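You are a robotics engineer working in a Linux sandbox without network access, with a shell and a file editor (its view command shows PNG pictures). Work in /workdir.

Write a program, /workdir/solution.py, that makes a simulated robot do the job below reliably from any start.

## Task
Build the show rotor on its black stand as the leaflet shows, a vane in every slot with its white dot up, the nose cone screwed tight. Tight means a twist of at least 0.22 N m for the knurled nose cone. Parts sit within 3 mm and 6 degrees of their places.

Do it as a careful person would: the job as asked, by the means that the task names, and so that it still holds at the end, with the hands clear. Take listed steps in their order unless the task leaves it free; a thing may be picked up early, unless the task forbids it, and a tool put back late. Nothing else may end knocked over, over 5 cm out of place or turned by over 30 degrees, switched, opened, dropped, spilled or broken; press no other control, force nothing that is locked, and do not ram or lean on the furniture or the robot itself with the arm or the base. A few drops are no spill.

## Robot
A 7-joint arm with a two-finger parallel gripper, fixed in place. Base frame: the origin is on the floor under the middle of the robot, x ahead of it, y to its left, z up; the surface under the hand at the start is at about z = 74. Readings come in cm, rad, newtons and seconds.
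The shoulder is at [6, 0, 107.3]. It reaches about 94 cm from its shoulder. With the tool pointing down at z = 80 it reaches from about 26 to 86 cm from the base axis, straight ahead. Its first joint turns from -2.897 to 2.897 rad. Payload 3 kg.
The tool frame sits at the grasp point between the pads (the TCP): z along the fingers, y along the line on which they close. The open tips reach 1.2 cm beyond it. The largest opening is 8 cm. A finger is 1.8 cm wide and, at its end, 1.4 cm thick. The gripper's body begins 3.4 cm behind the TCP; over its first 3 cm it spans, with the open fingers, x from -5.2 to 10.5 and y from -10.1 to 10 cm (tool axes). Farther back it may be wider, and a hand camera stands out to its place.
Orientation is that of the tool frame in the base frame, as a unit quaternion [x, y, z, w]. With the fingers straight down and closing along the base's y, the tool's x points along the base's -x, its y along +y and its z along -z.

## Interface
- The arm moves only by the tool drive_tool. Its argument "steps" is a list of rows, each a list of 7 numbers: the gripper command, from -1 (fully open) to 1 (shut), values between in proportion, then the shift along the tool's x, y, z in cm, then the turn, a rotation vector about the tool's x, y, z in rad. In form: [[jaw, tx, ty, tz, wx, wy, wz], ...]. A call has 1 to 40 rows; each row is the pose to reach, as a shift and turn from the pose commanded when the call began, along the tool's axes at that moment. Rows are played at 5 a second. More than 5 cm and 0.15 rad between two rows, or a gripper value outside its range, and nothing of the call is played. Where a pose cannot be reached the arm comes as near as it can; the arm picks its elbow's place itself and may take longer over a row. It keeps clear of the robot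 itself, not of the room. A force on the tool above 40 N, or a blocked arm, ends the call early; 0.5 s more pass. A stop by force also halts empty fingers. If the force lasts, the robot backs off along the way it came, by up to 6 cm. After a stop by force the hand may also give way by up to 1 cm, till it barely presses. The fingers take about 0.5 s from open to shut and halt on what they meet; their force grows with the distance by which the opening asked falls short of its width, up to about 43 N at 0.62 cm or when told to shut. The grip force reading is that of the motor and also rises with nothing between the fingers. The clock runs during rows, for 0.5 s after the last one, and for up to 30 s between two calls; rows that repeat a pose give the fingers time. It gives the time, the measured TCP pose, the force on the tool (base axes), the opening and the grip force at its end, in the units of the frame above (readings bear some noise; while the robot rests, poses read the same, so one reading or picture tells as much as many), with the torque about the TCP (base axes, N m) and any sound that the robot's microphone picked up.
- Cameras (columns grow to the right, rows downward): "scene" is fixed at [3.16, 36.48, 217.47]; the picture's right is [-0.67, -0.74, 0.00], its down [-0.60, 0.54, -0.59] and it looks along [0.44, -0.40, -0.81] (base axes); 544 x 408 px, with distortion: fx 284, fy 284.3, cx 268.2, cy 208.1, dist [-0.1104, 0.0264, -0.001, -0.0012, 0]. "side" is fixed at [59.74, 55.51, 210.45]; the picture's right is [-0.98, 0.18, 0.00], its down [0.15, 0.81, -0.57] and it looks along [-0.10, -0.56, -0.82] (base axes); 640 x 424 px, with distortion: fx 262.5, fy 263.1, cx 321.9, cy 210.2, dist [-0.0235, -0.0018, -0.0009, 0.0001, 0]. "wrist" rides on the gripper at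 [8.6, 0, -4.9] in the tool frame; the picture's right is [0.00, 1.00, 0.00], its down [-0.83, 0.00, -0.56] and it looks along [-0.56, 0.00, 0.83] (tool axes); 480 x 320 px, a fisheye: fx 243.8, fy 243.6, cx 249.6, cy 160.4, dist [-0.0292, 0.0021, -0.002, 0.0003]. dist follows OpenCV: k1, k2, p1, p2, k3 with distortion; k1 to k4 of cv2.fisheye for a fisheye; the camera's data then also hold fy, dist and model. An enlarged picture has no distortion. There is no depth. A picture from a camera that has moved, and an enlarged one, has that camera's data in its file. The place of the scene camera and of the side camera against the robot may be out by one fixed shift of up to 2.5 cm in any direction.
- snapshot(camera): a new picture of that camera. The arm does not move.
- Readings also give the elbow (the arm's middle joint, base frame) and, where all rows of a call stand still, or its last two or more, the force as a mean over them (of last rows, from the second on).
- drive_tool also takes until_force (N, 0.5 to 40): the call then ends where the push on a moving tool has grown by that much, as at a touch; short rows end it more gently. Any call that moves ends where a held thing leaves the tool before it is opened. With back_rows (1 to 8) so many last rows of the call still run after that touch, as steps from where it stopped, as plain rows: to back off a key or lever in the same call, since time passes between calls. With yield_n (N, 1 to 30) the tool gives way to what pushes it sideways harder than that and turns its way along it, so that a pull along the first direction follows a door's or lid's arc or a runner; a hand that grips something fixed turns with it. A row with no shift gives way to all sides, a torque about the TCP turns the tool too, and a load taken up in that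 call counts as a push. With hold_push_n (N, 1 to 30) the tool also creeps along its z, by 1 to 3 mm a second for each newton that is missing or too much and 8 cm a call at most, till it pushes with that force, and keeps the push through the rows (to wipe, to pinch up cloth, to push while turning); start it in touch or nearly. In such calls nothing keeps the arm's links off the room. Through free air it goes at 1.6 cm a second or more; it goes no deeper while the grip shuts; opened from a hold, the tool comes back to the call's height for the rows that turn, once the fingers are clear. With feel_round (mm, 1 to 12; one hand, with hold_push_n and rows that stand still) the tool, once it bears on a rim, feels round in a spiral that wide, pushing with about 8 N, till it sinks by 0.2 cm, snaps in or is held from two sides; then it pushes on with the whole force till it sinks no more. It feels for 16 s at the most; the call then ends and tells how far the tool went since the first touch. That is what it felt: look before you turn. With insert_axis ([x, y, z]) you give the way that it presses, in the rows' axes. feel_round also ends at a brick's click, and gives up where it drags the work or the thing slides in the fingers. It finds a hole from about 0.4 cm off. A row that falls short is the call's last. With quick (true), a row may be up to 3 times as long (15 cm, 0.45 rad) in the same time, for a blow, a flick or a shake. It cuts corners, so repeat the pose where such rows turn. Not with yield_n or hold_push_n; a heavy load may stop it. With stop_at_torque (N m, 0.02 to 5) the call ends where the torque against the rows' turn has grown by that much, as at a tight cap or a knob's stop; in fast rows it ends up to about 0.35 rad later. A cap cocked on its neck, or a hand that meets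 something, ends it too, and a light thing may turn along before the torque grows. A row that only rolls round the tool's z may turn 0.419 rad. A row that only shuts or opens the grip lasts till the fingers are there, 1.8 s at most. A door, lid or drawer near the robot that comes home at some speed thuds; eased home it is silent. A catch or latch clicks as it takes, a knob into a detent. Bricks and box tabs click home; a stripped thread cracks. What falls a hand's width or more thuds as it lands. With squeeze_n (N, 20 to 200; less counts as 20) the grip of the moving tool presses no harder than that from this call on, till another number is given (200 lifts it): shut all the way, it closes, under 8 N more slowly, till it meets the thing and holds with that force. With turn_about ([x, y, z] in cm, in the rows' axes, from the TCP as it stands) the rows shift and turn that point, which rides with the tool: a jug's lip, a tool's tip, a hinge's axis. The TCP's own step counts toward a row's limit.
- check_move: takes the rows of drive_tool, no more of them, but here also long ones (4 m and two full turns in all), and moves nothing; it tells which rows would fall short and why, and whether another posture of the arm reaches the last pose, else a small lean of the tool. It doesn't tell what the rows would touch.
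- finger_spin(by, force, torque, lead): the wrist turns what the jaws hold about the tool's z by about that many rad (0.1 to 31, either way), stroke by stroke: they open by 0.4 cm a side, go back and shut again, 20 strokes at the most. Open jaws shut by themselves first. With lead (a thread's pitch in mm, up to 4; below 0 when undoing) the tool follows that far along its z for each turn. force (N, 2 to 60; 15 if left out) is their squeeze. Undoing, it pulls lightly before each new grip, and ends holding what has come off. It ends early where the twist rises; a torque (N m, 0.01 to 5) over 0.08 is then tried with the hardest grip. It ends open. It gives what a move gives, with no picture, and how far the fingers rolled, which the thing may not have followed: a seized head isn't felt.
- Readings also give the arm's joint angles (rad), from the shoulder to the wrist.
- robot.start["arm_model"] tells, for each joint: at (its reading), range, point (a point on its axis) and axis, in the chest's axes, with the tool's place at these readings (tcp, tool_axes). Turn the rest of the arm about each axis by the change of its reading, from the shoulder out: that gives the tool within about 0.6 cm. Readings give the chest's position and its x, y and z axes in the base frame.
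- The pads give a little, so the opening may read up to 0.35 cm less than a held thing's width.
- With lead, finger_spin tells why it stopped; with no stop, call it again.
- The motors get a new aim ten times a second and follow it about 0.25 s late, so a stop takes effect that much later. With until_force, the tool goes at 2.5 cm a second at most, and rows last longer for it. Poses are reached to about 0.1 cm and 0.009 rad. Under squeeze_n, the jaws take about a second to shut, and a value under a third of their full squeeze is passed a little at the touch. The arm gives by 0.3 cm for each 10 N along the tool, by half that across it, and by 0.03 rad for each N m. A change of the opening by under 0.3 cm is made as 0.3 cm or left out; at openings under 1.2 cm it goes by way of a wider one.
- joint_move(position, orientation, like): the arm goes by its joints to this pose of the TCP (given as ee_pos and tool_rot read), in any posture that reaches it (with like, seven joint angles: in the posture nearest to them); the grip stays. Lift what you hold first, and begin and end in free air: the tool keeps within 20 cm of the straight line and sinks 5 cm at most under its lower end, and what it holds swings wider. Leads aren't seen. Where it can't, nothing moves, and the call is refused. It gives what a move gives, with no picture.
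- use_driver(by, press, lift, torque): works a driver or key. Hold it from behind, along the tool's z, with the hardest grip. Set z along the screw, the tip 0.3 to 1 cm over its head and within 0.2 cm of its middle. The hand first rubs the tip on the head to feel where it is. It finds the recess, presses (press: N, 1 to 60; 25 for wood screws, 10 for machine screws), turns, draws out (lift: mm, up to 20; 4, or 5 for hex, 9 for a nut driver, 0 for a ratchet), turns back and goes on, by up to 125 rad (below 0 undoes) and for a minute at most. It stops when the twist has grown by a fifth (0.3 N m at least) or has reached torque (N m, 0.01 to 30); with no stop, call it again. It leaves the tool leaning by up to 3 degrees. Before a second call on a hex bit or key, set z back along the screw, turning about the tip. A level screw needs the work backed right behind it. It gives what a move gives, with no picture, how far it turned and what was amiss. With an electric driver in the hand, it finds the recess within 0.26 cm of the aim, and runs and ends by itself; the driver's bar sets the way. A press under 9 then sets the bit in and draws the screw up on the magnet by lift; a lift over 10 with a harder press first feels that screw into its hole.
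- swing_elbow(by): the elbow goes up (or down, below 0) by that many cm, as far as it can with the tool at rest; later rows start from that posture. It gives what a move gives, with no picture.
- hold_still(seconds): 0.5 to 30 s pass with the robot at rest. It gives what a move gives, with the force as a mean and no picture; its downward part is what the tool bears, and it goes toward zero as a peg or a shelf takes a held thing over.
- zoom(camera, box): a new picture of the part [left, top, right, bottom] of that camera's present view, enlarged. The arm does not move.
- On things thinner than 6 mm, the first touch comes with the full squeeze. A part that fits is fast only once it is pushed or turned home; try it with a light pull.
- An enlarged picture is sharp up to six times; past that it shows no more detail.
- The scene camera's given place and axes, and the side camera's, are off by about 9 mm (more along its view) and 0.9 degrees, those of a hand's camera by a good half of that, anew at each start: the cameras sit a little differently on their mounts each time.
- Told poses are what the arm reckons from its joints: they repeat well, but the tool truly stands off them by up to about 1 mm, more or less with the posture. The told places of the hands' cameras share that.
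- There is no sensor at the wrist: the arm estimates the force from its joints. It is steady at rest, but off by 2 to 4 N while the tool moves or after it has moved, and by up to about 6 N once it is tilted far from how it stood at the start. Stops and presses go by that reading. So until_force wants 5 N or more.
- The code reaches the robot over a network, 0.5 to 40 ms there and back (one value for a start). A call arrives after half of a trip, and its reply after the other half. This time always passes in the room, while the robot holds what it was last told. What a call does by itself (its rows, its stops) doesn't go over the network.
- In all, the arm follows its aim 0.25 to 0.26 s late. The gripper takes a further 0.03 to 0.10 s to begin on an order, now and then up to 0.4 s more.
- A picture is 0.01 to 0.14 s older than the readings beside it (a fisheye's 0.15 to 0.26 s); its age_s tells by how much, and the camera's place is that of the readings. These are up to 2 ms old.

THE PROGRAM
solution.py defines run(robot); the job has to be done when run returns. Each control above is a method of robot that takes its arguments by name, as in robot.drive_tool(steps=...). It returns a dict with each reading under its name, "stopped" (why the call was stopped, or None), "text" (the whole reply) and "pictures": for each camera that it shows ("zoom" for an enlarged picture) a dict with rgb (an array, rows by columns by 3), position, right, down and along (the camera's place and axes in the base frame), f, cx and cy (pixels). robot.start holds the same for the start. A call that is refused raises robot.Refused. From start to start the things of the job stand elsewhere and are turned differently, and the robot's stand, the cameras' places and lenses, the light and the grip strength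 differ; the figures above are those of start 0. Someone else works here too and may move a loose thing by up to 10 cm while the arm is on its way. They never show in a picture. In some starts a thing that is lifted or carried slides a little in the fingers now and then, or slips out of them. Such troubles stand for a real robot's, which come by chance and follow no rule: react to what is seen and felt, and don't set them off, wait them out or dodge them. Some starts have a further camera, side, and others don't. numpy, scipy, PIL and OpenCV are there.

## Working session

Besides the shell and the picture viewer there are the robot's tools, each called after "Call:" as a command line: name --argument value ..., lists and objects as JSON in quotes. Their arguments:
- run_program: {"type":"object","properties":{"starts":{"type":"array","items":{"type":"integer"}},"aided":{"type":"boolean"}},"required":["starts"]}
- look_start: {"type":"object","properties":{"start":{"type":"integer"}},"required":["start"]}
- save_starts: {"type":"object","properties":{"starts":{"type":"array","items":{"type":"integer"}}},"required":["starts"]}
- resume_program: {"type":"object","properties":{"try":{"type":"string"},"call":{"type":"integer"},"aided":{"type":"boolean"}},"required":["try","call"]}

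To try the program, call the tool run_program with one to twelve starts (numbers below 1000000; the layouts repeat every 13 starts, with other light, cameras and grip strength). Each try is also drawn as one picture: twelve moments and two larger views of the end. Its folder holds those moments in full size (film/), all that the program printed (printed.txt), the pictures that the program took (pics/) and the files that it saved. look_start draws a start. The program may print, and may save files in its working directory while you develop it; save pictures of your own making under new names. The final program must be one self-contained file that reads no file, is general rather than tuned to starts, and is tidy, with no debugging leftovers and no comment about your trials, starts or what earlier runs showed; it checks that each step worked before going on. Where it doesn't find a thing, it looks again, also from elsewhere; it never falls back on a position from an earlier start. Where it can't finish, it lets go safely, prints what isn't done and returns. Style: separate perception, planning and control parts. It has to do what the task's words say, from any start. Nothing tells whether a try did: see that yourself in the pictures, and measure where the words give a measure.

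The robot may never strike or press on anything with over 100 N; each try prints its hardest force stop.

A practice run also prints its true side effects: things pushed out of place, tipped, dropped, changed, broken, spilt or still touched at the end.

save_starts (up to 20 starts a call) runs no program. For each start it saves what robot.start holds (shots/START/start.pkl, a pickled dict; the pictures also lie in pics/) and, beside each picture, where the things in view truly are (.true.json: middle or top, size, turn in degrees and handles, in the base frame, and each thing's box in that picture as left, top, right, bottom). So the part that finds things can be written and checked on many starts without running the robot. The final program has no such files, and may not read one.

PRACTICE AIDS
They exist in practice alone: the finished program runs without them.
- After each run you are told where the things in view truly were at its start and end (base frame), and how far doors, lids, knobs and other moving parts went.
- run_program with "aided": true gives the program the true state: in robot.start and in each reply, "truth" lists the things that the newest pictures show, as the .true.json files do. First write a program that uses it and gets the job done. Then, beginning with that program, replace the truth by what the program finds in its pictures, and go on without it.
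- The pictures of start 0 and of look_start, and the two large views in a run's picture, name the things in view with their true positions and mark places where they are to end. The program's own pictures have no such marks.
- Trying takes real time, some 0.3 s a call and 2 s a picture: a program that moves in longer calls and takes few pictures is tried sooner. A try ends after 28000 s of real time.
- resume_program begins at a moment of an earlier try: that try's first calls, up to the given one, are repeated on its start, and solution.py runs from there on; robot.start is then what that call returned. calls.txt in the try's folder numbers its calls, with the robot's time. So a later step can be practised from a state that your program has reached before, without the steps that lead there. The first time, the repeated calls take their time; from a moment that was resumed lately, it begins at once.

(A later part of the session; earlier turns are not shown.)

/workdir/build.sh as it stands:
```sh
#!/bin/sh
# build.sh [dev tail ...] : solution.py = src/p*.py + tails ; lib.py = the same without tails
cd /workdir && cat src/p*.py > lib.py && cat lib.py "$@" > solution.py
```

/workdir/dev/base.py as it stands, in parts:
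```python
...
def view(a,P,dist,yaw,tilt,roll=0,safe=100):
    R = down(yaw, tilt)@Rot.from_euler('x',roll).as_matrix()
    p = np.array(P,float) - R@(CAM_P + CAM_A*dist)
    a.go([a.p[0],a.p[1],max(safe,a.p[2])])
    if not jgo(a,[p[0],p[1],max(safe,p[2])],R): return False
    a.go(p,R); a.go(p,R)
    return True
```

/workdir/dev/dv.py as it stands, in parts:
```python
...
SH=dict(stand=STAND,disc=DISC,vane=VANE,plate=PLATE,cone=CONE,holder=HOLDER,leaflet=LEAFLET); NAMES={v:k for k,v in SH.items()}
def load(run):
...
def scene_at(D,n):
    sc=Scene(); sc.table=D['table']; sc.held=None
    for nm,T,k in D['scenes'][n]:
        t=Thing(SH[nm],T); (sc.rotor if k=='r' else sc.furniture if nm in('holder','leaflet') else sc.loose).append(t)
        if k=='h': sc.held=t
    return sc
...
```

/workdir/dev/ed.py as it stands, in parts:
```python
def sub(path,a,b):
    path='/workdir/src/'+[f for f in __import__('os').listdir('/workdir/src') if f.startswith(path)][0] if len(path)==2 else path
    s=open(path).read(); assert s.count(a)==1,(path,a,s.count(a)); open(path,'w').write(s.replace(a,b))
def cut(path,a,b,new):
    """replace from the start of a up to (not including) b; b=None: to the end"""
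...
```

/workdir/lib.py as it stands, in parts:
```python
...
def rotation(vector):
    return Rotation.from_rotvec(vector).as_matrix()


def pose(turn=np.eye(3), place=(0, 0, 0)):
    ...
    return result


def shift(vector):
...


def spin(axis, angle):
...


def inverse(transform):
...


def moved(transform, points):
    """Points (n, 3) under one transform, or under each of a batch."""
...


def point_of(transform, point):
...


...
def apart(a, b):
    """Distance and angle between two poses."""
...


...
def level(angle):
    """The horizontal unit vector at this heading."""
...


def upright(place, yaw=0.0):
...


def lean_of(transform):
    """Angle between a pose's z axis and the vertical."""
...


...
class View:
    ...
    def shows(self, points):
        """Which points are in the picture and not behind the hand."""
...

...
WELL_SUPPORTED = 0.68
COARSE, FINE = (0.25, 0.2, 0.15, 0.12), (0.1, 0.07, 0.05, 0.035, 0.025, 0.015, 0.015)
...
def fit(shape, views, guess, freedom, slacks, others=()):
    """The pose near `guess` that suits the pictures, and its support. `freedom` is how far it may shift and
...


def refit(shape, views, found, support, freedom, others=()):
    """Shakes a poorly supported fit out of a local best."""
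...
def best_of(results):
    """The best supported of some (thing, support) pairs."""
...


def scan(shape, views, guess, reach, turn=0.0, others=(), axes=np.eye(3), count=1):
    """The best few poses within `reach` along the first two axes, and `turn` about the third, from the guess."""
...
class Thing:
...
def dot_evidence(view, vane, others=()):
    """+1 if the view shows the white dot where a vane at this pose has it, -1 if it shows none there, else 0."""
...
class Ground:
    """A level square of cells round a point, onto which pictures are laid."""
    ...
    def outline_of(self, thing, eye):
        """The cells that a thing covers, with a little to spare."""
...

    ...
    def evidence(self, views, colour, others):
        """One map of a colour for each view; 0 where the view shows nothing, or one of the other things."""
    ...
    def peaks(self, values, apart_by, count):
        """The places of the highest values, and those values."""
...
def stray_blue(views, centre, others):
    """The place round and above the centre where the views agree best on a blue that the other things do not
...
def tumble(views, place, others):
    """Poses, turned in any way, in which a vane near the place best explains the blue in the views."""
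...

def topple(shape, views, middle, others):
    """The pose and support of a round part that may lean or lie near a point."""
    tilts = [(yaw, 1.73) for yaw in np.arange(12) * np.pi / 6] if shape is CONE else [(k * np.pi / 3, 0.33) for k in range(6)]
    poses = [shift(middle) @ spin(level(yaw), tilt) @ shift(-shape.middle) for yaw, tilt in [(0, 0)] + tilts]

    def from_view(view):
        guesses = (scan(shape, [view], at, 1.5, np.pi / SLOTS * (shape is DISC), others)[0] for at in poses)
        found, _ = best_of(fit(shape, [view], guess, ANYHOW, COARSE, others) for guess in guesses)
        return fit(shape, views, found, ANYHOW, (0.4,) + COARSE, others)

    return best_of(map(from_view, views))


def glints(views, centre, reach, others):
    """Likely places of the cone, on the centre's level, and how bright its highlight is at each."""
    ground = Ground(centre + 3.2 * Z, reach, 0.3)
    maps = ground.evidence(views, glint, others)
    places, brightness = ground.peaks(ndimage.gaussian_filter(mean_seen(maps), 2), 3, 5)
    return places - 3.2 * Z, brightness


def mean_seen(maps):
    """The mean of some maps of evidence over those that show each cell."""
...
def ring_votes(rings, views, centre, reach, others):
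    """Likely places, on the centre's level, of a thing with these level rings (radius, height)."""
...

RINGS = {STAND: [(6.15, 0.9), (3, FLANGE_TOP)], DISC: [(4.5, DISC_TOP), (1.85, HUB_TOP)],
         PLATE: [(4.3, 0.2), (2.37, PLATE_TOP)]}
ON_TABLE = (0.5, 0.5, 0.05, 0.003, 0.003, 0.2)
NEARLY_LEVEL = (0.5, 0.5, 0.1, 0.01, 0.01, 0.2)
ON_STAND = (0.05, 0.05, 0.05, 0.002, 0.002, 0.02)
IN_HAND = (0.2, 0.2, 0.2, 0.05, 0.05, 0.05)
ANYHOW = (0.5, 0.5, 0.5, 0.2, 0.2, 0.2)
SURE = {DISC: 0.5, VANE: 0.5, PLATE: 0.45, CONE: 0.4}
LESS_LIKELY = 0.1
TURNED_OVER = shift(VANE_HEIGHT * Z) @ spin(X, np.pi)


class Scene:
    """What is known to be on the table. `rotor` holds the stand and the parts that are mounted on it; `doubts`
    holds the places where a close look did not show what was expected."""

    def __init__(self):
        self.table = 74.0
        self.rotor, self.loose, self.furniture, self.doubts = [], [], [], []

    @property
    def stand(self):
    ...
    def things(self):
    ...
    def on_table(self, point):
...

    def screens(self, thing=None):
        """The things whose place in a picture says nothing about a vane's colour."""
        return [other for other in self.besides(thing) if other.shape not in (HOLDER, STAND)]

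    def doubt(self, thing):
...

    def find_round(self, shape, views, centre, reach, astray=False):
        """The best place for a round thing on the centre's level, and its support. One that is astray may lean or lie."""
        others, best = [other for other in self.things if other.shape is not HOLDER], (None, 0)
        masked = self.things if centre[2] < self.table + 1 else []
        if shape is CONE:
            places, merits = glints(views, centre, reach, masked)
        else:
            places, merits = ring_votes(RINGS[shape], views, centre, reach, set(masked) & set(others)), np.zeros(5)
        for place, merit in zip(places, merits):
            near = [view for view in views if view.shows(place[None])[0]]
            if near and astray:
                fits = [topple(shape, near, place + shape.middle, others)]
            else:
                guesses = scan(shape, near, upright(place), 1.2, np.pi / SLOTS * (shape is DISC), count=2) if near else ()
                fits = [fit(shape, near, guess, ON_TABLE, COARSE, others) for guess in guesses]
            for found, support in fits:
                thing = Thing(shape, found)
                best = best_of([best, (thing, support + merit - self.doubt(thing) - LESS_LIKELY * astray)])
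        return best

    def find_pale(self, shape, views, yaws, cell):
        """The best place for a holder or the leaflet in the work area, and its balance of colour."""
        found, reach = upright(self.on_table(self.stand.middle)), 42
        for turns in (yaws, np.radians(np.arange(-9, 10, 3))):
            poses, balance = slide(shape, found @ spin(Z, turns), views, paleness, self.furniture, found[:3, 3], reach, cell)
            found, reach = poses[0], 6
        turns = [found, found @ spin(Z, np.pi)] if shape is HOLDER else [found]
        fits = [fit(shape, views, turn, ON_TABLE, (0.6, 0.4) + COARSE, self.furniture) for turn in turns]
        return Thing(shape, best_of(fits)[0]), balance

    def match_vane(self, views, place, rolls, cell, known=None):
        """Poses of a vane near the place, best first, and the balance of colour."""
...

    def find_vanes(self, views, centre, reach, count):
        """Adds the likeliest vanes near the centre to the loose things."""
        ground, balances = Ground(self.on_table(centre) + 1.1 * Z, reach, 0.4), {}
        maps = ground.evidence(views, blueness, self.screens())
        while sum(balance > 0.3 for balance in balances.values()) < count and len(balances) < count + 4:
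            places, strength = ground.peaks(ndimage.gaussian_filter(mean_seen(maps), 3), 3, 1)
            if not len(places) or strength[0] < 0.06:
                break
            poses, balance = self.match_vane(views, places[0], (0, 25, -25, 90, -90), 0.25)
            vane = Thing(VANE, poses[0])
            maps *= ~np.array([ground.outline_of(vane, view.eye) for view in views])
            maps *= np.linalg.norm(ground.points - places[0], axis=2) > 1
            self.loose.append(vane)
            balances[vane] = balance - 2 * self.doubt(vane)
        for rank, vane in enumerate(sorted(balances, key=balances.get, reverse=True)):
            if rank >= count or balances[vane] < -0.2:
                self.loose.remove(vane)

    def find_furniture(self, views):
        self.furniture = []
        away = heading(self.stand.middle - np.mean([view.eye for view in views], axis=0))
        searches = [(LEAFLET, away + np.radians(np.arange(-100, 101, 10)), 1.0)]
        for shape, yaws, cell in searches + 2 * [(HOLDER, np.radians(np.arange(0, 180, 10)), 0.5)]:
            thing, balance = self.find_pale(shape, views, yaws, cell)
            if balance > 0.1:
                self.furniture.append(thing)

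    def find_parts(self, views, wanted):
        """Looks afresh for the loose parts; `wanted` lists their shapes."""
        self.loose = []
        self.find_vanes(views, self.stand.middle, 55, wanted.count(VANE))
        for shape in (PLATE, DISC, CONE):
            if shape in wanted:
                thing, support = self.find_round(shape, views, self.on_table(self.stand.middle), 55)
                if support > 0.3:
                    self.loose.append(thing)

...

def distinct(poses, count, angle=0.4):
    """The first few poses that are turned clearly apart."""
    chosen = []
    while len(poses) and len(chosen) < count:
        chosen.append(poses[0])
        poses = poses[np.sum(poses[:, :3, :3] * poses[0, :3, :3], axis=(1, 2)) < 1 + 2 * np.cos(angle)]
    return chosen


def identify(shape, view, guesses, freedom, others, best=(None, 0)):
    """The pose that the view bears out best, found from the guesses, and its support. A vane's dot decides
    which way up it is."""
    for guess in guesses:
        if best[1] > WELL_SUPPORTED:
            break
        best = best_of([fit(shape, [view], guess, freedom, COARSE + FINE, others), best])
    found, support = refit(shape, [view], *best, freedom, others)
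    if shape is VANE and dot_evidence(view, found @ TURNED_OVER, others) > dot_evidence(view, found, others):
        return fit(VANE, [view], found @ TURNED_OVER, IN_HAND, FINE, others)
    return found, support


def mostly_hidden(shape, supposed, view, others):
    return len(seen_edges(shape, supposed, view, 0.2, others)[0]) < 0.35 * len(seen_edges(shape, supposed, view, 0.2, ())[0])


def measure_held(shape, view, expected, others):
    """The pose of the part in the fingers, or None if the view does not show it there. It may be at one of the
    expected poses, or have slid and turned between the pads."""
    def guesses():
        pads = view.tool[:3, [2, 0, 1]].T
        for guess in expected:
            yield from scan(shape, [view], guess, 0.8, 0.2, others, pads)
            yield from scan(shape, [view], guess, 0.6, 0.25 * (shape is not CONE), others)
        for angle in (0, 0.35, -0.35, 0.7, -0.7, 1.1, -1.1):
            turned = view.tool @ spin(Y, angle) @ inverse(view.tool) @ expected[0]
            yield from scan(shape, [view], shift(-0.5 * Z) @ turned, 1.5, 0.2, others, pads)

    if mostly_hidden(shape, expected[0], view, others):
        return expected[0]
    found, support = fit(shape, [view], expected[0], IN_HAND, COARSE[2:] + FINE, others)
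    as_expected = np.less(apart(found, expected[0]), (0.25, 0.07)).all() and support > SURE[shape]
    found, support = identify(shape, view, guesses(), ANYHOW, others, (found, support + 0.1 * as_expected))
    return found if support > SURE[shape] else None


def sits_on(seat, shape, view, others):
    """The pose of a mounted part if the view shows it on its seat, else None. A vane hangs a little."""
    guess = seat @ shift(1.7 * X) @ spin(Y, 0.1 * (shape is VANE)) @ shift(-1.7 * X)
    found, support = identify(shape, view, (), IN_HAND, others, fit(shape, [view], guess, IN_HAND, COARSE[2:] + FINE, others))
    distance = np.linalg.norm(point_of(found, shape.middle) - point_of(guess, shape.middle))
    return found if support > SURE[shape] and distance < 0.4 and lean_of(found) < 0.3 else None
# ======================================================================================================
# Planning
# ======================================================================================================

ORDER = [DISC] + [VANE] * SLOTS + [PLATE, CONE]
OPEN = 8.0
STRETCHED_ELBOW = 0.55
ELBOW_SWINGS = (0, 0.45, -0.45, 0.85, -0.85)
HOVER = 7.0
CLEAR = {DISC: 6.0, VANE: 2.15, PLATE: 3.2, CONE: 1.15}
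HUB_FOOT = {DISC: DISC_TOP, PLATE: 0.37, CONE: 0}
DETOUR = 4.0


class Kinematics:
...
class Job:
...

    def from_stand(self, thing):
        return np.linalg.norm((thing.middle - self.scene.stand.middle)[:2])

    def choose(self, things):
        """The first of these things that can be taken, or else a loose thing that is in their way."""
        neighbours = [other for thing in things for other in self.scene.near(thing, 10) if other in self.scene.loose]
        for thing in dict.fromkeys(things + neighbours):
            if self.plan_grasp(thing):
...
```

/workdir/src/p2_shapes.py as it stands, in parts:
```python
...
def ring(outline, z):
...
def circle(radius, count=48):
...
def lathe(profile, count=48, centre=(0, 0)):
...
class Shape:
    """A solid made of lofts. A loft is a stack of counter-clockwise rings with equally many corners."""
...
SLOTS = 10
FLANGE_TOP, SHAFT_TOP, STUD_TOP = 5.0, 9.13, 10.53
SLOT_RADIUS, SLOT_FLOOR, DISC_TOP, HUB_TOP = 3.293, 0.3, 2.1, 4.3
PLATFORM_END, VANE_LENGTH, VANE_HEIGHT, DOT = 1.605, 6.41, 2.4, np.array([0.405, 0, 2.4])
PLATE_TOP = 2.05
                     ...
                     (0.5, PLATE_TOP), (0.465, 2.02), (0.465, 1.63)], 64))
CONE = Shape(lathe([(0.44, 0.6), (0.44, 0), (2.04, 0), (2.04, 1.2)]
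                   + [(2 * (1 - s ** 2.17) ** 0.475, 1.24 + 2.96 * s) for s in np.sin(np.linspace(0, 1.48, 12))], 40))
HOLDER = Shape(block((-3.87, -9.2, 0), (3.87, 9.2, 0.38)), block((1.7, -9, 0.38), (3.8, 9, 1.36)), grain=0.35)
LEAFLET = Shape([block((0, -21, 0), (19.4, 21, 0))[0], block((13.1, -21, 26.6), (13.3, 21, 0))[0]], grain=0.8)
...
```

View /workdir/v.png

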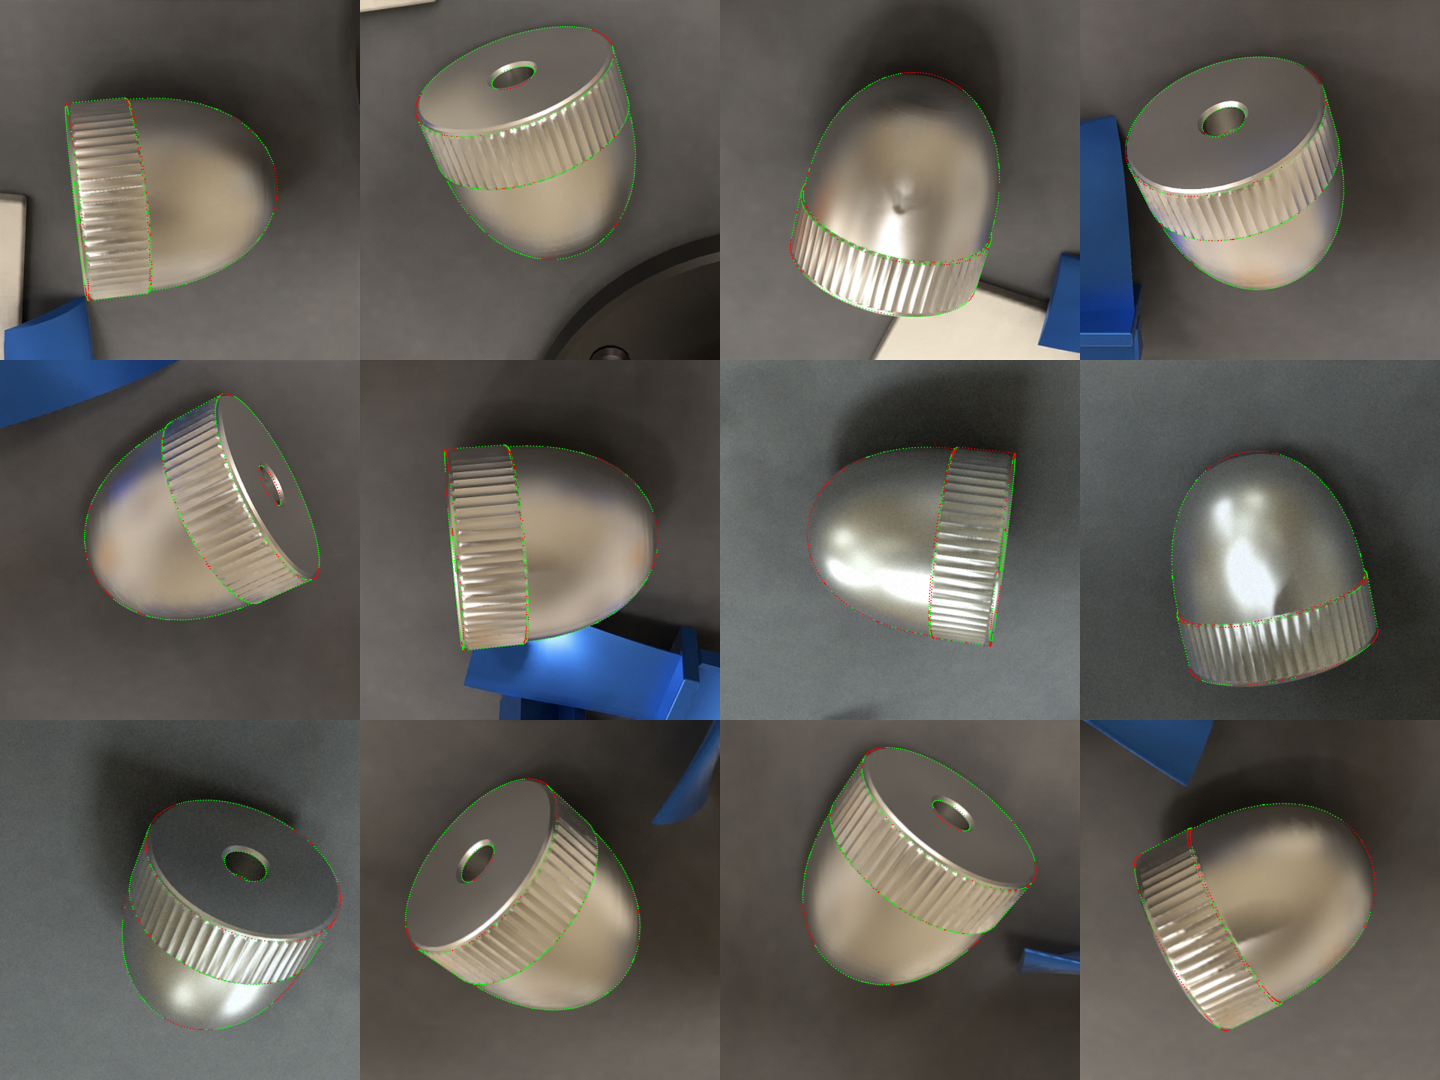

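```bash
cd /workdir && cat > dev/t43.py <<'E'
from dv import *
prof=[(0.44, 0.6), (0.44, 0), (2.04, 0), (2.04, 1.2)]+ [(2 * (1 - s ** 2.17) ** 0.475, 1.24 + 2.96 * s) for s in np.sin(np.linspace(0, 1.48, 12))]
KN=Shape(lathe(prof,40),*[lathe([(.02,.15),(.02,1.1)],3,at) for at in circle(2.07,int(sys.argv[1]))]) if int(sys.argv[1]) else CONE
rng=np.random.default_rng(0); N=int(sys.argv[2]); ok=tot=0; t0=time.time()
for s in (3,5,7,9):
    D,L=load(f'019_start{s}'); name,t,n0,n1,n2=D['truth'][0]; c=np.array(t['centre'])
    for n in range(n1,n2):
        v=L[n]; T=pickle.load(open(f'/tmp/cone{s}_{n}.pkl','rb')); out=[]
        for k in range(3):
            m=c+np.r_[rng.uniform(-1,1,2),rng.uniform(-.3,.3)]; y0=rng.uniform(0,7)
            G=[scan(KN,[v],shift(m)@spin(level(y0+y),1.73)@shift(-CONE.middle),1.5,np.pi/N*float(sys.argv[3]))[0] for y in np.arange(N)*2*np.pi/N]
            f,su=best_of(fit(CONE,[v],g,ANYHOW,COARSE) for g in G); f,su=fit(CONE,[v],f,ANYHOW,COARSE+FINE)
            good=f[:3,2]@T[:3,2]>.99; ok+=good; tot+=1; out.append('%.2f%s'%(su,'' if good else '!'))
        print(s,n,*out,end=' | ')
print('\n',sys.argv[1:],ok,tot,'%.0fs'%(time.time()-t0))
E
(python3 dev/t43.py 0 12 1; python3 dev/t43.py 16 12 0;  python3 dev/t43.py 16 12 1.4 ) > /tmp/a & python3 dev/t43.py 0 24 0; python3 dev/t43.py 16 24 0;  python3 dev/t43.py 10 24 0; wait; cat /tmp/a
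```

```text
3 18 0.34! 0.65 0.65 | 3 19 0.71 0.68 0.67 | 3 20 0.41! 0.42! 0.61 | 5 18 0.77 0.77 0.76 | 5 19 0.70 0.71 0.71 | 5 20 0.63 0.42! 0.41! | 7 18 0.39! 0.37! 0.35! | 7 19 0.34 0.34 0.36! | 7 20 0.41 0.42 0.40 | 9 18 0.73 0.73 0.73 | 9 19 0.69 0.69 0.69 | 9 20 0.41! 0.30! 0.39! | 
 ['0', '24', '0'] 24 36 23s
3 18 0.65 0.65 0.65 | 3 19 0.71 0.68 0.67 | 3 20 0.60 0.63 0.61 | 5 18 0.77 0.77 0.77 | 5 19 0.70 0.71 0.71 | 5 20 0.63 0.63 0.49 | 7 18 0.48 0.43 0.36 | 7 19 0.50 0.51 0.34! | 7 20 0.41 0.42 0.40 | 9 18 0.73 0.73 0.73 | 9 19 0.56 0.69 0.69 | 9 20 0.50 0.49 0.51 | 
 ['16', '24', '0'] 35 36 22s
3 18 0.66 0.65 0.65 | 3 19 0.71 0.68 0.67 | 3 20 0.60 0.63 0.61 | 5 18 0.77 0.77 0.76 | 5 19 0.70 0.71 0.71 | 5 20 0.64 0.63 0.63 | 7 18 0.48 0.44 0.41 | 7 19 0.33! 0.32! 0.51 | 7 20 0.41 0.41 0.40 | 9 18 0.73 0.73 0.73 | 9 19 0.69 0.69 0.69 | 9 20 0.41! 0.49 0.51 | 
 ['10', '24', '0'] 33 36 27s
3 18 0.38! 0.65 0.65 | 3 19 0.71 0.63 0.69 | 3 20 0.41! 0.42! 0.61 | 5 18 0.77 0.77 0.77 | 5 19 0.70 0.71 0.70 | 5 20 0.43! 0.64 0.63 | 7 18 0.31! 0.42 0.35! | 7 19 0.34 0.34 0.27! | 7 20 0.41 0.42 0.40 | 9 18 0.73 0.73 0.73 | 9 19 0.69 0.69 0.69 | 9 20 0.41! 0.32! 0.39! | 
 ['0', '12', '1'] 26 36 15s
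3 18 0.46 0.65 0.65 | 3 19 0.71 0.71 0.47 | 3 20 0.60 0.63 0.61 | 5 18 0.77 0.77 0.77 | 5 19 0.70 0.71 0.71 | 5 20 0.63 0.63 0.41! | 7 18 0.48 0.37! 0.36 | 7 19 0.50 0.36 0.33! | 7 20 0.41 0.42 0.40 | 9 18 0.73 0.73 0.73 | 9 19 0.56 0.69 0.69 | 9 20 0.46 0.31! 0.40! | 
 ['16', '12', '0'] 31 36 12s
3 18 0.65 0.65 0.65 | 3 19 0.71 0.65 0.69 | 3 20 0.48 0.62 0.61 | 5 18 0.77 0.76 0.77 | 5 19 0.70 0.71 0.70 | 5 20 0.64 0.64 0.63 | 7 18 0.48 0.44 0.39 | 7 19 0.51 0.32! 0.34! | 7 20 0.42 0.41 0.40 | 9 18 0.73 0.73 0.73 | 9 19 0.69 0.69 0.69 | 9 20 0.46 0.52 0.40! | 
 ['16', '12', '1.4'] 33 36 14s
```

```bash
cd /workdir && PYTHONPATH=dev:$PYTHONPATH python3 - <<'E'
from ed import *
cut('p2','CONE = Shape(','HOLDER =','''CONE_BODY = lathe([(0.44, 0.6), (0.44, 0), (2.04, 0), (2.04, 1.2)]
                  + [(2 * (1 - s ** 2.17) ** 0.475, 1.24 + 2.96 * s) for s in np.sin(np.linspace(0, 1.48, 12))], 40)
CONE = Shape(CONE_BODY)
KNURLED_CONE = Shape(CONE_BODY, *(lathe([(0.02, 0.15), (0.02, 1.1)], 3, at) for at in circle(2.07, 16)))
''')
cut('p4','def topple(','def glints(','''def topple(shape, views, middle, others):
    """The pose and support of a round part that may lean or lie near a point."""
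    looks, tilt, count = (KNURLED_CONE, 1.73, 24) if shape is CONE else (shape, 0.33, 6)
    tilts = np.vstack([np.zeros(3), tilt * ring(circle(1, count), 0)])
    poses = pose(rotation(tilts), middle) @ shift(-shape.middle)

    def from_view(view):
        guesses = (scan(looks, [view], at, 1.5, np.pi / SLOTS * (shape is DISC), others)[0] for at in poses)
        found, _ = best_of(fit(shape, [view], guess, ANYHOW, COARSE, others) for guess in guesses)
        return fit(shape, views, found, ANYHOW, (0.4,) + COARSE, others)

    return best_of(map(from_view, views))


''')
E
./build.sh dev/hooks.py; cat > dev/t41.py <<'E'
from dv import *
for s in map(int,sys.argv[1:]):
    D,L=load(f'019_start{s}')
    for name,t,n0,n1,n2 in D['truth'][:1]:
        if name!='cone': continue
        sh=SH[name]; sc=scene_at(D,n1); sc.loose=[x for x in sc.loose if x.shape is not CONE]; V=[L[n] for n in range(n0,n0+4)]; c=np.array(t['centre']); out=[]
        P,M=glints(V,sc.on_table(sc.stand.middle),55,sc.things); others=[o for o in sc.things if o.shape is not HOLDER]
        for p,m in zip(P,M):
            near=[v for v in V if v.shows(p[None])[0]]; t0=time.time()
            u=max(fit(CONE,near,g,ON_TABLE,COARSE,others)[1] for g in scan(CONE,near,upright(p),1.2,0,count=2)); f,su=topple(CONE,near,p+CONE.middle,others)
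            print(s,(p-c)[:2].round(),len(near),'glint %.2f up %.2f top %.2f tilt %.0f z %.1f %.0fs'%(m,u,su,np.degrees(lean_of(f)),point_of(f,CONE.middle)[2]-c[2],time.time()-t0))
E
python3 dev/t41.py 3 5 > /tmp/a & python3 dev/t41.py 7 9; wait; cat /tmp/a
```

```text
7 [ 0. -0.] 2 glint 0.42 up 0.46 top 0.50 tilt 107 z -0.3 3s
7 [40. 26.] 3 glint 0.13 up 0.15 top 0.39 tilt 101 z 0.2 4s
7 [65. 36.] 3 glint 0.07 up 0.24 top 0.40 tilt 97 z 0.4 4s
7 [ 34. -17.] 3 glint 0.07 up 0.41 top 0.35 tilt 97 z 0.2 4s
7 [40. 17.] 3 glint 0.07 up 0.19 top 0.40 tilt 95 z 0.5 5s
9 [ 10. -32.] 3 glint 0.20 up 0.53 top 0.54 tilt 100 z 0.1 5s
9 [-0. -0.] 4 glint 0.19 up 0.58 top 0.67 tilt 100 z 0.1 7s
9 [9. 4.] 3 glint 0.14 up 0.18 top 0.42 tilt 109 z 0.1 5s
9 [ 21. -37.] 3 glint 0.09 up 0.21 top 0.39 tilt 94 z 0.3 4s
9 [ 31. -41.] 3 glint 0.08 up 0.16 top 0.38 tilt 101 z 0.3 4s
3 [-0. -1.] 3 glint 0.30 up 0.55 top 0.73 tilt 100 z -0.4 5s
3 [-29.   1.] 2 glint 0.05 up 0.27 top 0.27 tilt 102 z 0.1 4s
3 [-21.  15.] 3 glint 0.05 up 0.22 top 0.26 tilt 99 z 0.2 5s
3 [-32.  20.] 2 glint 0.04 up 0.17 top 0.21 tilt 98 z 0.1 3s
3 [  9. -20.] 2 glint 0.04 up 0.38 top 0.39 tilt 97 z -0.0 3s
5 [-0. -0.] 3 glint 0.19 up 0.61 top 0.77 tilt 97 z -0.2 5s
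5 [ 10. -22.] 3 glint 0.12 up 0.58 top 0.58 tilt 101 z 0.2 5s
5 [ 25. -26.] 3 glint 0.09 up 0.28 top 0.43 tilt 94 z 0.2 5s
5 [ 19. -25.] 3 glint 0.07 up 0.29 top 0.47 tilt 99 z 0.2 5s
5 [ 37. -49.] 1 glint 0.06 up 0.40 top 0.44 tilt 3 z 0.4 1s
```

```bash
cd /workdir && PYTHONPATH=dev:$PYTHONPATH python3 - <<'E'
from ed import *
cut('p4','RINGS = {','class Scene:','''RINGS = {STAND: [(6.15, 0.9), (3, FLANGE_TOP)], DISC: [(4.5, DISC_TOP), (1.85, HUB_TOP)],
         PLATE: [(4.3, 0.2), (2.37, PLATE_TOP)], CONE: [(2.1, 1.8)]}

# How far a fit may shift and turn a thing along the base axes.
ON_TABLE = (0.5, 0.5, 0.05, 0.003, 0.003, 0.2)
NEARLY_LEVEL = (0.5, 0.5, 0.1, 0.01, 0.01, 0.2)
ON_STAND = (0.15, 0.15, 0.05, 0.002, 0.002, 0.04)
IN_HAND = (0.2, 0.2, 0.2, 0.05, 0.05, 0.05)
ANYHOW = (0.5, 0.5, 0.5, 0.2, 0.2, 0.2)

# The support that settles where a part is, in wide and in close pictures, and the handicap of an odd pose.
SURE_FROM_AFAR = {DISC: 0.62, PLATE: 0.65, CONE: 0.85}
SURE = {DISC: 0.5, VANE: 0.5, PLATE: 0.45, CONE: 0.4}
ODD = 0.08

TURNED_OVER = shift(VANE_HEIGHT * Z) @ spin(X, np.pi)
HANGING = shift(1.7 * X) @ spin(Y, 0.1) @ shift(-1.7 * X)


''')
cut('p4','    def find_round(','    def find_pale(','''    def find_round(self, shape, views, centre, reach, astray=False):
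        """The best place for a round thing on the centre's level, and its support. One that is astray may lean
        or lie."""
        others, best, leads = [other for other in self.things if other.shape is not HOLDER], (None, 0), []
        on_top = centre[2] > self.table + FLANGE_TOP
        if shape is CONE:
            leads += zip(*glints(views, centre, reach, [] if on_top else self.things))
        if shape is not CONE or astray:
            leads += [(place, 0) for place in ring_votes(RINGS[shape], views, centre, reach, [] if on_top else others)]
        for place, merit in [(centre, 0.2 * (shape is CONE))] * int(on_top) + leads:
            near = [view for view in views if view.shows(place[None])[0]]
            if not near:
                continue
            if astray:
                fits = [topple(shape, near, place + shape.middle, others)]
            else:
                guesses = scan(shape, near, upright(place), 1.2, np.pi / SLOTS * (shape is DISC), count=2)
                fits = [fit(shape, near, guess, ON_TABLE, COARSE, others) for guess in guesses]
            for found, support in fits:
                thing = Thing(shape, found)
                best = best_of([best, (thing, support + merit - self.doubt(thing) - ODD * astray)])
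        return best

''')
cut('p4','    def find_vanes(','    def find_furniture(','''    def find_vanes(self, views, close_views, count):
        """Takes the likeliest vanes as the loose things. Close views of the rotor show those that have strayed there."""
        centre, balances = self.on_table(self.stand.middle), {}
        ground = Ground(centre + 1.1 * Z, 55, 0.4)
        maps = ground.evidence(views, blueness, self.screens())
        while sum(balance > 0.3 for balance in balances.values()) < count and len(balances) < count + 4:
            places, strength = ground.peaks(ndimage.gaussian_filter(mean_seen(maps), 3), 3, 1)
            if not len(places) or strength[0] < 0.06:
                break
            poses, balance = self.match_vane(views, places[0], (0, 25, -25, 90, -90), 0.25)
            vane = Thing(VANE, poses[0])
            maps *= ~np.array([ground.outline_of(vane, view.eye) for view in views])
            maps *= np.linalg.norm(ground.points - places[0], axis=2) > 1
            self.loose.append(vane)
            balances[vane] = balance - 2 * self.doubt(vane)
        if close_views and count:
            balances = {vane: balance for vane, balance in balances.items() if not self.at_rotor(vane)}
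            self.loose = [vane for vane in balances if balances[vane] > 0.3]
            balances.update({vane: 1 - 4 * self.doubt(vane) for vane in self.strays(close_views)})
        self.loose = sorted((vane for vane in balances if balances[vane] > -0.2), key=balances.get, reverse=True)[:count]

    def strays(self, views):
        """The loose vanes that lie on the rotor or under it."""
        found = []
        for _ in range(3):
            others = self.rotor + self.near(self.stand, 16, self.loose) + found
            place = stray_blue(views, self.on_table(self.stand.middle), others)
            if place is None:
                break
            at, support = identify(VANE, views, tumble(views, place, others), ANYHOW, others, floor=self.table)
            if support < 0.3:
                break
            found.append(Thing(VANE, at))
        return found

''')
cut('p4','    def find_parts(','def distinct(','''    def find_parts(self, views, wanted, close_views=()):
        """Looks afresh for the loose parts; `wanted` lists their shapes. With close views of the rotor, it also
        looks for parts that have fallen."""
        self.loose, centre = [], self.on_table(self.stand.middle)
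        self.find_vanes(views, close_views, wanted.count(VANE))
        for shape in (shape for shape in (PLATE, DISC, CONE) if shape in wanted):
            best = self.find_round(shape, views, centre, 55)
            for search in [(close_views, centre + 9 * Z, 9), (close_views, centre, 14), (views, centre, 55)]:
                if close_views and best[1] < SURE_FROM_AFAR[shape]:
                    best = best_of([best, self.find_round(shape, *search, astray=True)])
            if best[1] > 0.3:
                self.loose.append(best[0])

    def near(self, thing, reach, among=None):
        """The other things that may stand before this one in a picture from close by."""
        return [other for other in (self.things if among is None else among)
                if other is not thing and other.shape not in (HOLDER, LEAFLET)
                and np.linalg.norm(other.middle - thing.middle) < reach + other.shape.radius]

    def measure_vane(self, vane, view, others):
        def guesses():
            yield from scan(VANE, [view], vane.pose, 1.2, 0.2, others)
            poses, balance = self.match_vane([view], vane.middle, np.arange(-75, 91, 15), 0.15, vane)
            for guess in distinct(poses, 3 * (balance > 0.3)):
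                yield from (scan(VANE, [view], turned, 0.4, 0.1, others)[0] for turned in (guess, guess @ TURNED_OVER))
            yield from tumble([view], vane.middle, others)

        return identify(VANE, [view], guesses(), ANYHOW, others, floor=self.table)

    def measure_round(self, thing, view, others):
        shape, turn = thing.shape, np.pi / SLOTS * (thing.shape is DISC)
        on_table = thing.pose[2, 3] < self.table + 0.5 and lean_of(thing.pose) < 0.05
        freedom = NEARLY_LEVEL if on_table else ANYHOW
        guesses = (guess for reach in (1.2, 0.6) for guess in scan(shape, [view], thing.pose, reach, turn, others, count=3))
        found, support = identify(shape, [view], guesses, freedom, others)
        if support < WELL_SUPPORTED:
            toppled = identify(shape, [view], topple(shape, [view], thing.middle, others)[:1], ANYHOW, others)
            if toppled[1] > support + ODD:
                (found, support), freedom = toppled, ANYHOW
        if shape is DISC:
            found, _ = best_of(fit(DISC, [view], found @ spin(Z, 2 * turn * k), freedom, FINE[-2:], others)
                               for k in range(SLOTS // 2))
        return found, support

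    def inspect(self, thing, view):
        """Measures a loose thing in a close view; tells whether it is about where it was thought to be."""
        found, support = (self.measure_vane if thing.shape is VANE else self.measure_round)(thing, view, self.near(thing, 8))
        if support > SURE[thing.shape]:
            thing.pose, thing.measured = found, True
        return support > SURE[thing.shape]


''')
sub('p4','''    def screens(self''','''    def from_stand(self, thing):
        return np.linalg.norm((thing.middle - self.stand.middle)[:2])

    def at_rotor(self, thing):
        return self.from_stand(thing) < 11

    def screens(self''')
cut('p4','def identify(','def mostly_hidden(','''def identify(shape, views, guesses, freedom, others, best=(None, 0), floor=-np.inf):
    """The pose that the views bear out best, found from the guesses, and its support. Poses that sink below the
    floor count less, and a vane's dot decides which way up it is."""
    def weighed(found, support):
        return found, support - 0.3 * max(0, floor - 0.4 - moved(found, shape.cloud)[:, 2].min())

    def dots(vane):
        return sum(dot_evidence(view, vane, others) for view in views)

    for guess in guesses:
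        best = best_of([weighed(*fit(shape, views, guess, freedom, COARSE + FINE, others)), best])
        if best[1] > WELL_SUPPORTED:
            break
    found, support = best_of([best, weighed(*refit(shape, views, *best, freedom, others))])
    if shape is VANE and dots(found @ TURNED_OVER) > dots(found):
        return fit(VANE, views, found @ TURNED_OVER, IN_HAND, FINE, others)
    return found, support


''')
cut('p4','def measure_held(',None,'''def measure_held(shape, view, expected, others):
    """The pose of the part in the fingers, or None if the view does not show it there. It may be at one of the
    expected poses, or have slid and turned between the pads."""
    def guesses():
        pads = view.tool[:3, [2, 0, 1]].T
        for guess in expected:
            yield from scan(shape, [view], guess, 0.8, 0.2, others, pads)
            yield from scan(shape, [view], guess, 0.6, 0.25 * (shape is not CONE), others)
        for angle in (0, 0.35, -0.35, 0.7, -0.7, 1.1, -1.1):
            turned = view.tool @ spin(Y, angle) @ inverse(view.tool) @ expected[0]
            yield from scan(KNURLED_CONE if shape is CONE else shape, [view], shift(-0.5 * Z) @ turned, 1.5, 0.2, others, pads)
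        if shape is VANE:
            yield from tumble([view], point_of(expected[0], VANE.middle), others)

    if mostly_hidden(shape, expected[0], view, others):
        return expected[0]
    found, support = fit(shape, [view], expected[0], IN_HAND, COARSE[2:] + FINE, others)
    support += 0.1 * (np.less(apart(found, expected[0]), (0.25, 0.07)).all() and support > SURE[shape])
    found, support = identify(shape, [view], guesses() if support < WELL_SUPPORTED else (), ANYHOW, others, (found, support))
    return found if support > SURE[shape] else None


def measure_mounted(shape, view, supposed, others):
    """The pose in which the view shows the stand or a part on it; it may differ a little from view to view."""
    best = fit(shape, [view], supposed, ON_STAND, COARSE[2:] + FINE, others)
    for guess in scan(shape, [view], supposed, 0.45, 0.06, others, count=3) if best[1] < 0.72 else ():
        best = best_of([best, fit(shape, [view], guess, ON_STAND, FINE, others)])
    return best[0]


def sits_on(seat, shape, view, others):
    """The part as it sits on this seat, if the view shows it there; else None. A vane hangs a little."""
    guess = seat @ HANGING if shape is VANE else seat
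    first = fit(shape, [view], guess, IN_HAND, COARSE[2:] + FINE, others)
    found, support = identify(shape, [view], (), IN_HAND, others, first)
    distance = np.linalg.norm(point_of(found, shape.middle) - point_of(guess, shape.middle))
    if support < SURE[shape] or distance > 0.4 or lean_of(found) > 0.3:
        return None
    return Thing(shape, found if shape is DISC else guess)
''')
E
./build.sh dev/hooks.py; grep -n "drop\|left the tool" runs/015_start17/dev.txt | tail -3; tail -30 runs/015_start17/dev.txt | cut -c1-170
```

```text
109:[452]   swing the held thing left the tool; the commanded pose is now the measured one off [-1.25 -2.38 -1.26  0.01  0.   -0.59] q [-0.42  0.25  0.62  2.52 -0.7   0.3  -2.65] like [-0.62  0.31  0.85  2.48 -0.61  0.31 -3.33]
110:[452] !! #91 the arm did not arrive (the held thing left the tool) <carry travel swing expect> 0.63
[492] !! #101 no part can be taken <persist mount fetch choose> 
[504]  #102 MOUNTED 11 NO sup 0.20>0.25(13)
[514] survey #108 v(48,17) p(56,35) c(36,25) l(89,22) h(66,42) h(66,3)
[514]   no grasp vane 51.50 15.62 74.93 -90.0 0.0 132.0
[514] !! #108 no part can be taken <persist mount fetch choose> 
[527]  #109 MOUNTED 11 NO sup 0.12>0.19(13)
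[540] survey #115 v(48,17) p(56,35) c(36,24) l(89,23) h(66,42) h(66,3)
[540]   no grasp vane 49.71 14.01 74.93 90.0 0.0 132.0
[540] !! #115 no part can be taken <persist mount fetch choose> 
[552]  #116 MOUNTED 11 NO sup 0.21>0.25(13)
[562] survey #122 v(49,17) p(56,35) c(82,42) l(89,23) h(66,42) h(66,2)
[562]   no grasp vane 51.70 15.57 74.93 -90.0 0.0 132.0
[562] !! #122 no part can be taken <persist mount fetch choose> 
[573]  #123 MOUNTED 11 NO sup 0.18>0.26(13)
[583] survey #129 v(49,17) p(56,35) c(37,25) l(89,23) h(66,42) h(66,2)
[583]   no grasp vane 51.80 15.47 74.93 -90.0 0.0 132.0
[583] !! #129 no part can be taken <persist mount fetch choose> 
[594]  #130 MOUNTED 11 NO sup 0.13>0.21(14)
[603] survey #134 v(49,17) p(56,35) c(37,24) l(89,23) h(66,42) h(66,3)
[603]   no grasp vane 51.60 15.52 74.93 -90.0 0.0 132.0
[603] !! #134 no part can be taken <persist mount fetch choose> 
[613]  #135 MOUNTED 11 NO sup 0.19>0.25(13)
[622] survey #139 v(49,17) p(56,35) c(36,25) l(89,23) h(66,42) h(66,3)
[622]   no grasp vane 51.60 15.52 74.93 -90.0 0.0 132.0
[622] !! #139 no part can be taken <persist mount fetch choose> 
[632]  #140 MOUNTED 11 NO sup 0.18>0.23(13)
[642] survey #146 v(48,17) p(56,35) c(36,24) l(89,22) h(66,42) h(66,3)
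[642]   no grasp vane 51.50 15.37 74.93 -90.0 0.0 132.0
[642] !! #146 no part can be taken <persist mount fetch choose> 
[642] !! #146 the same step failed again and again <run run build persist> 
```

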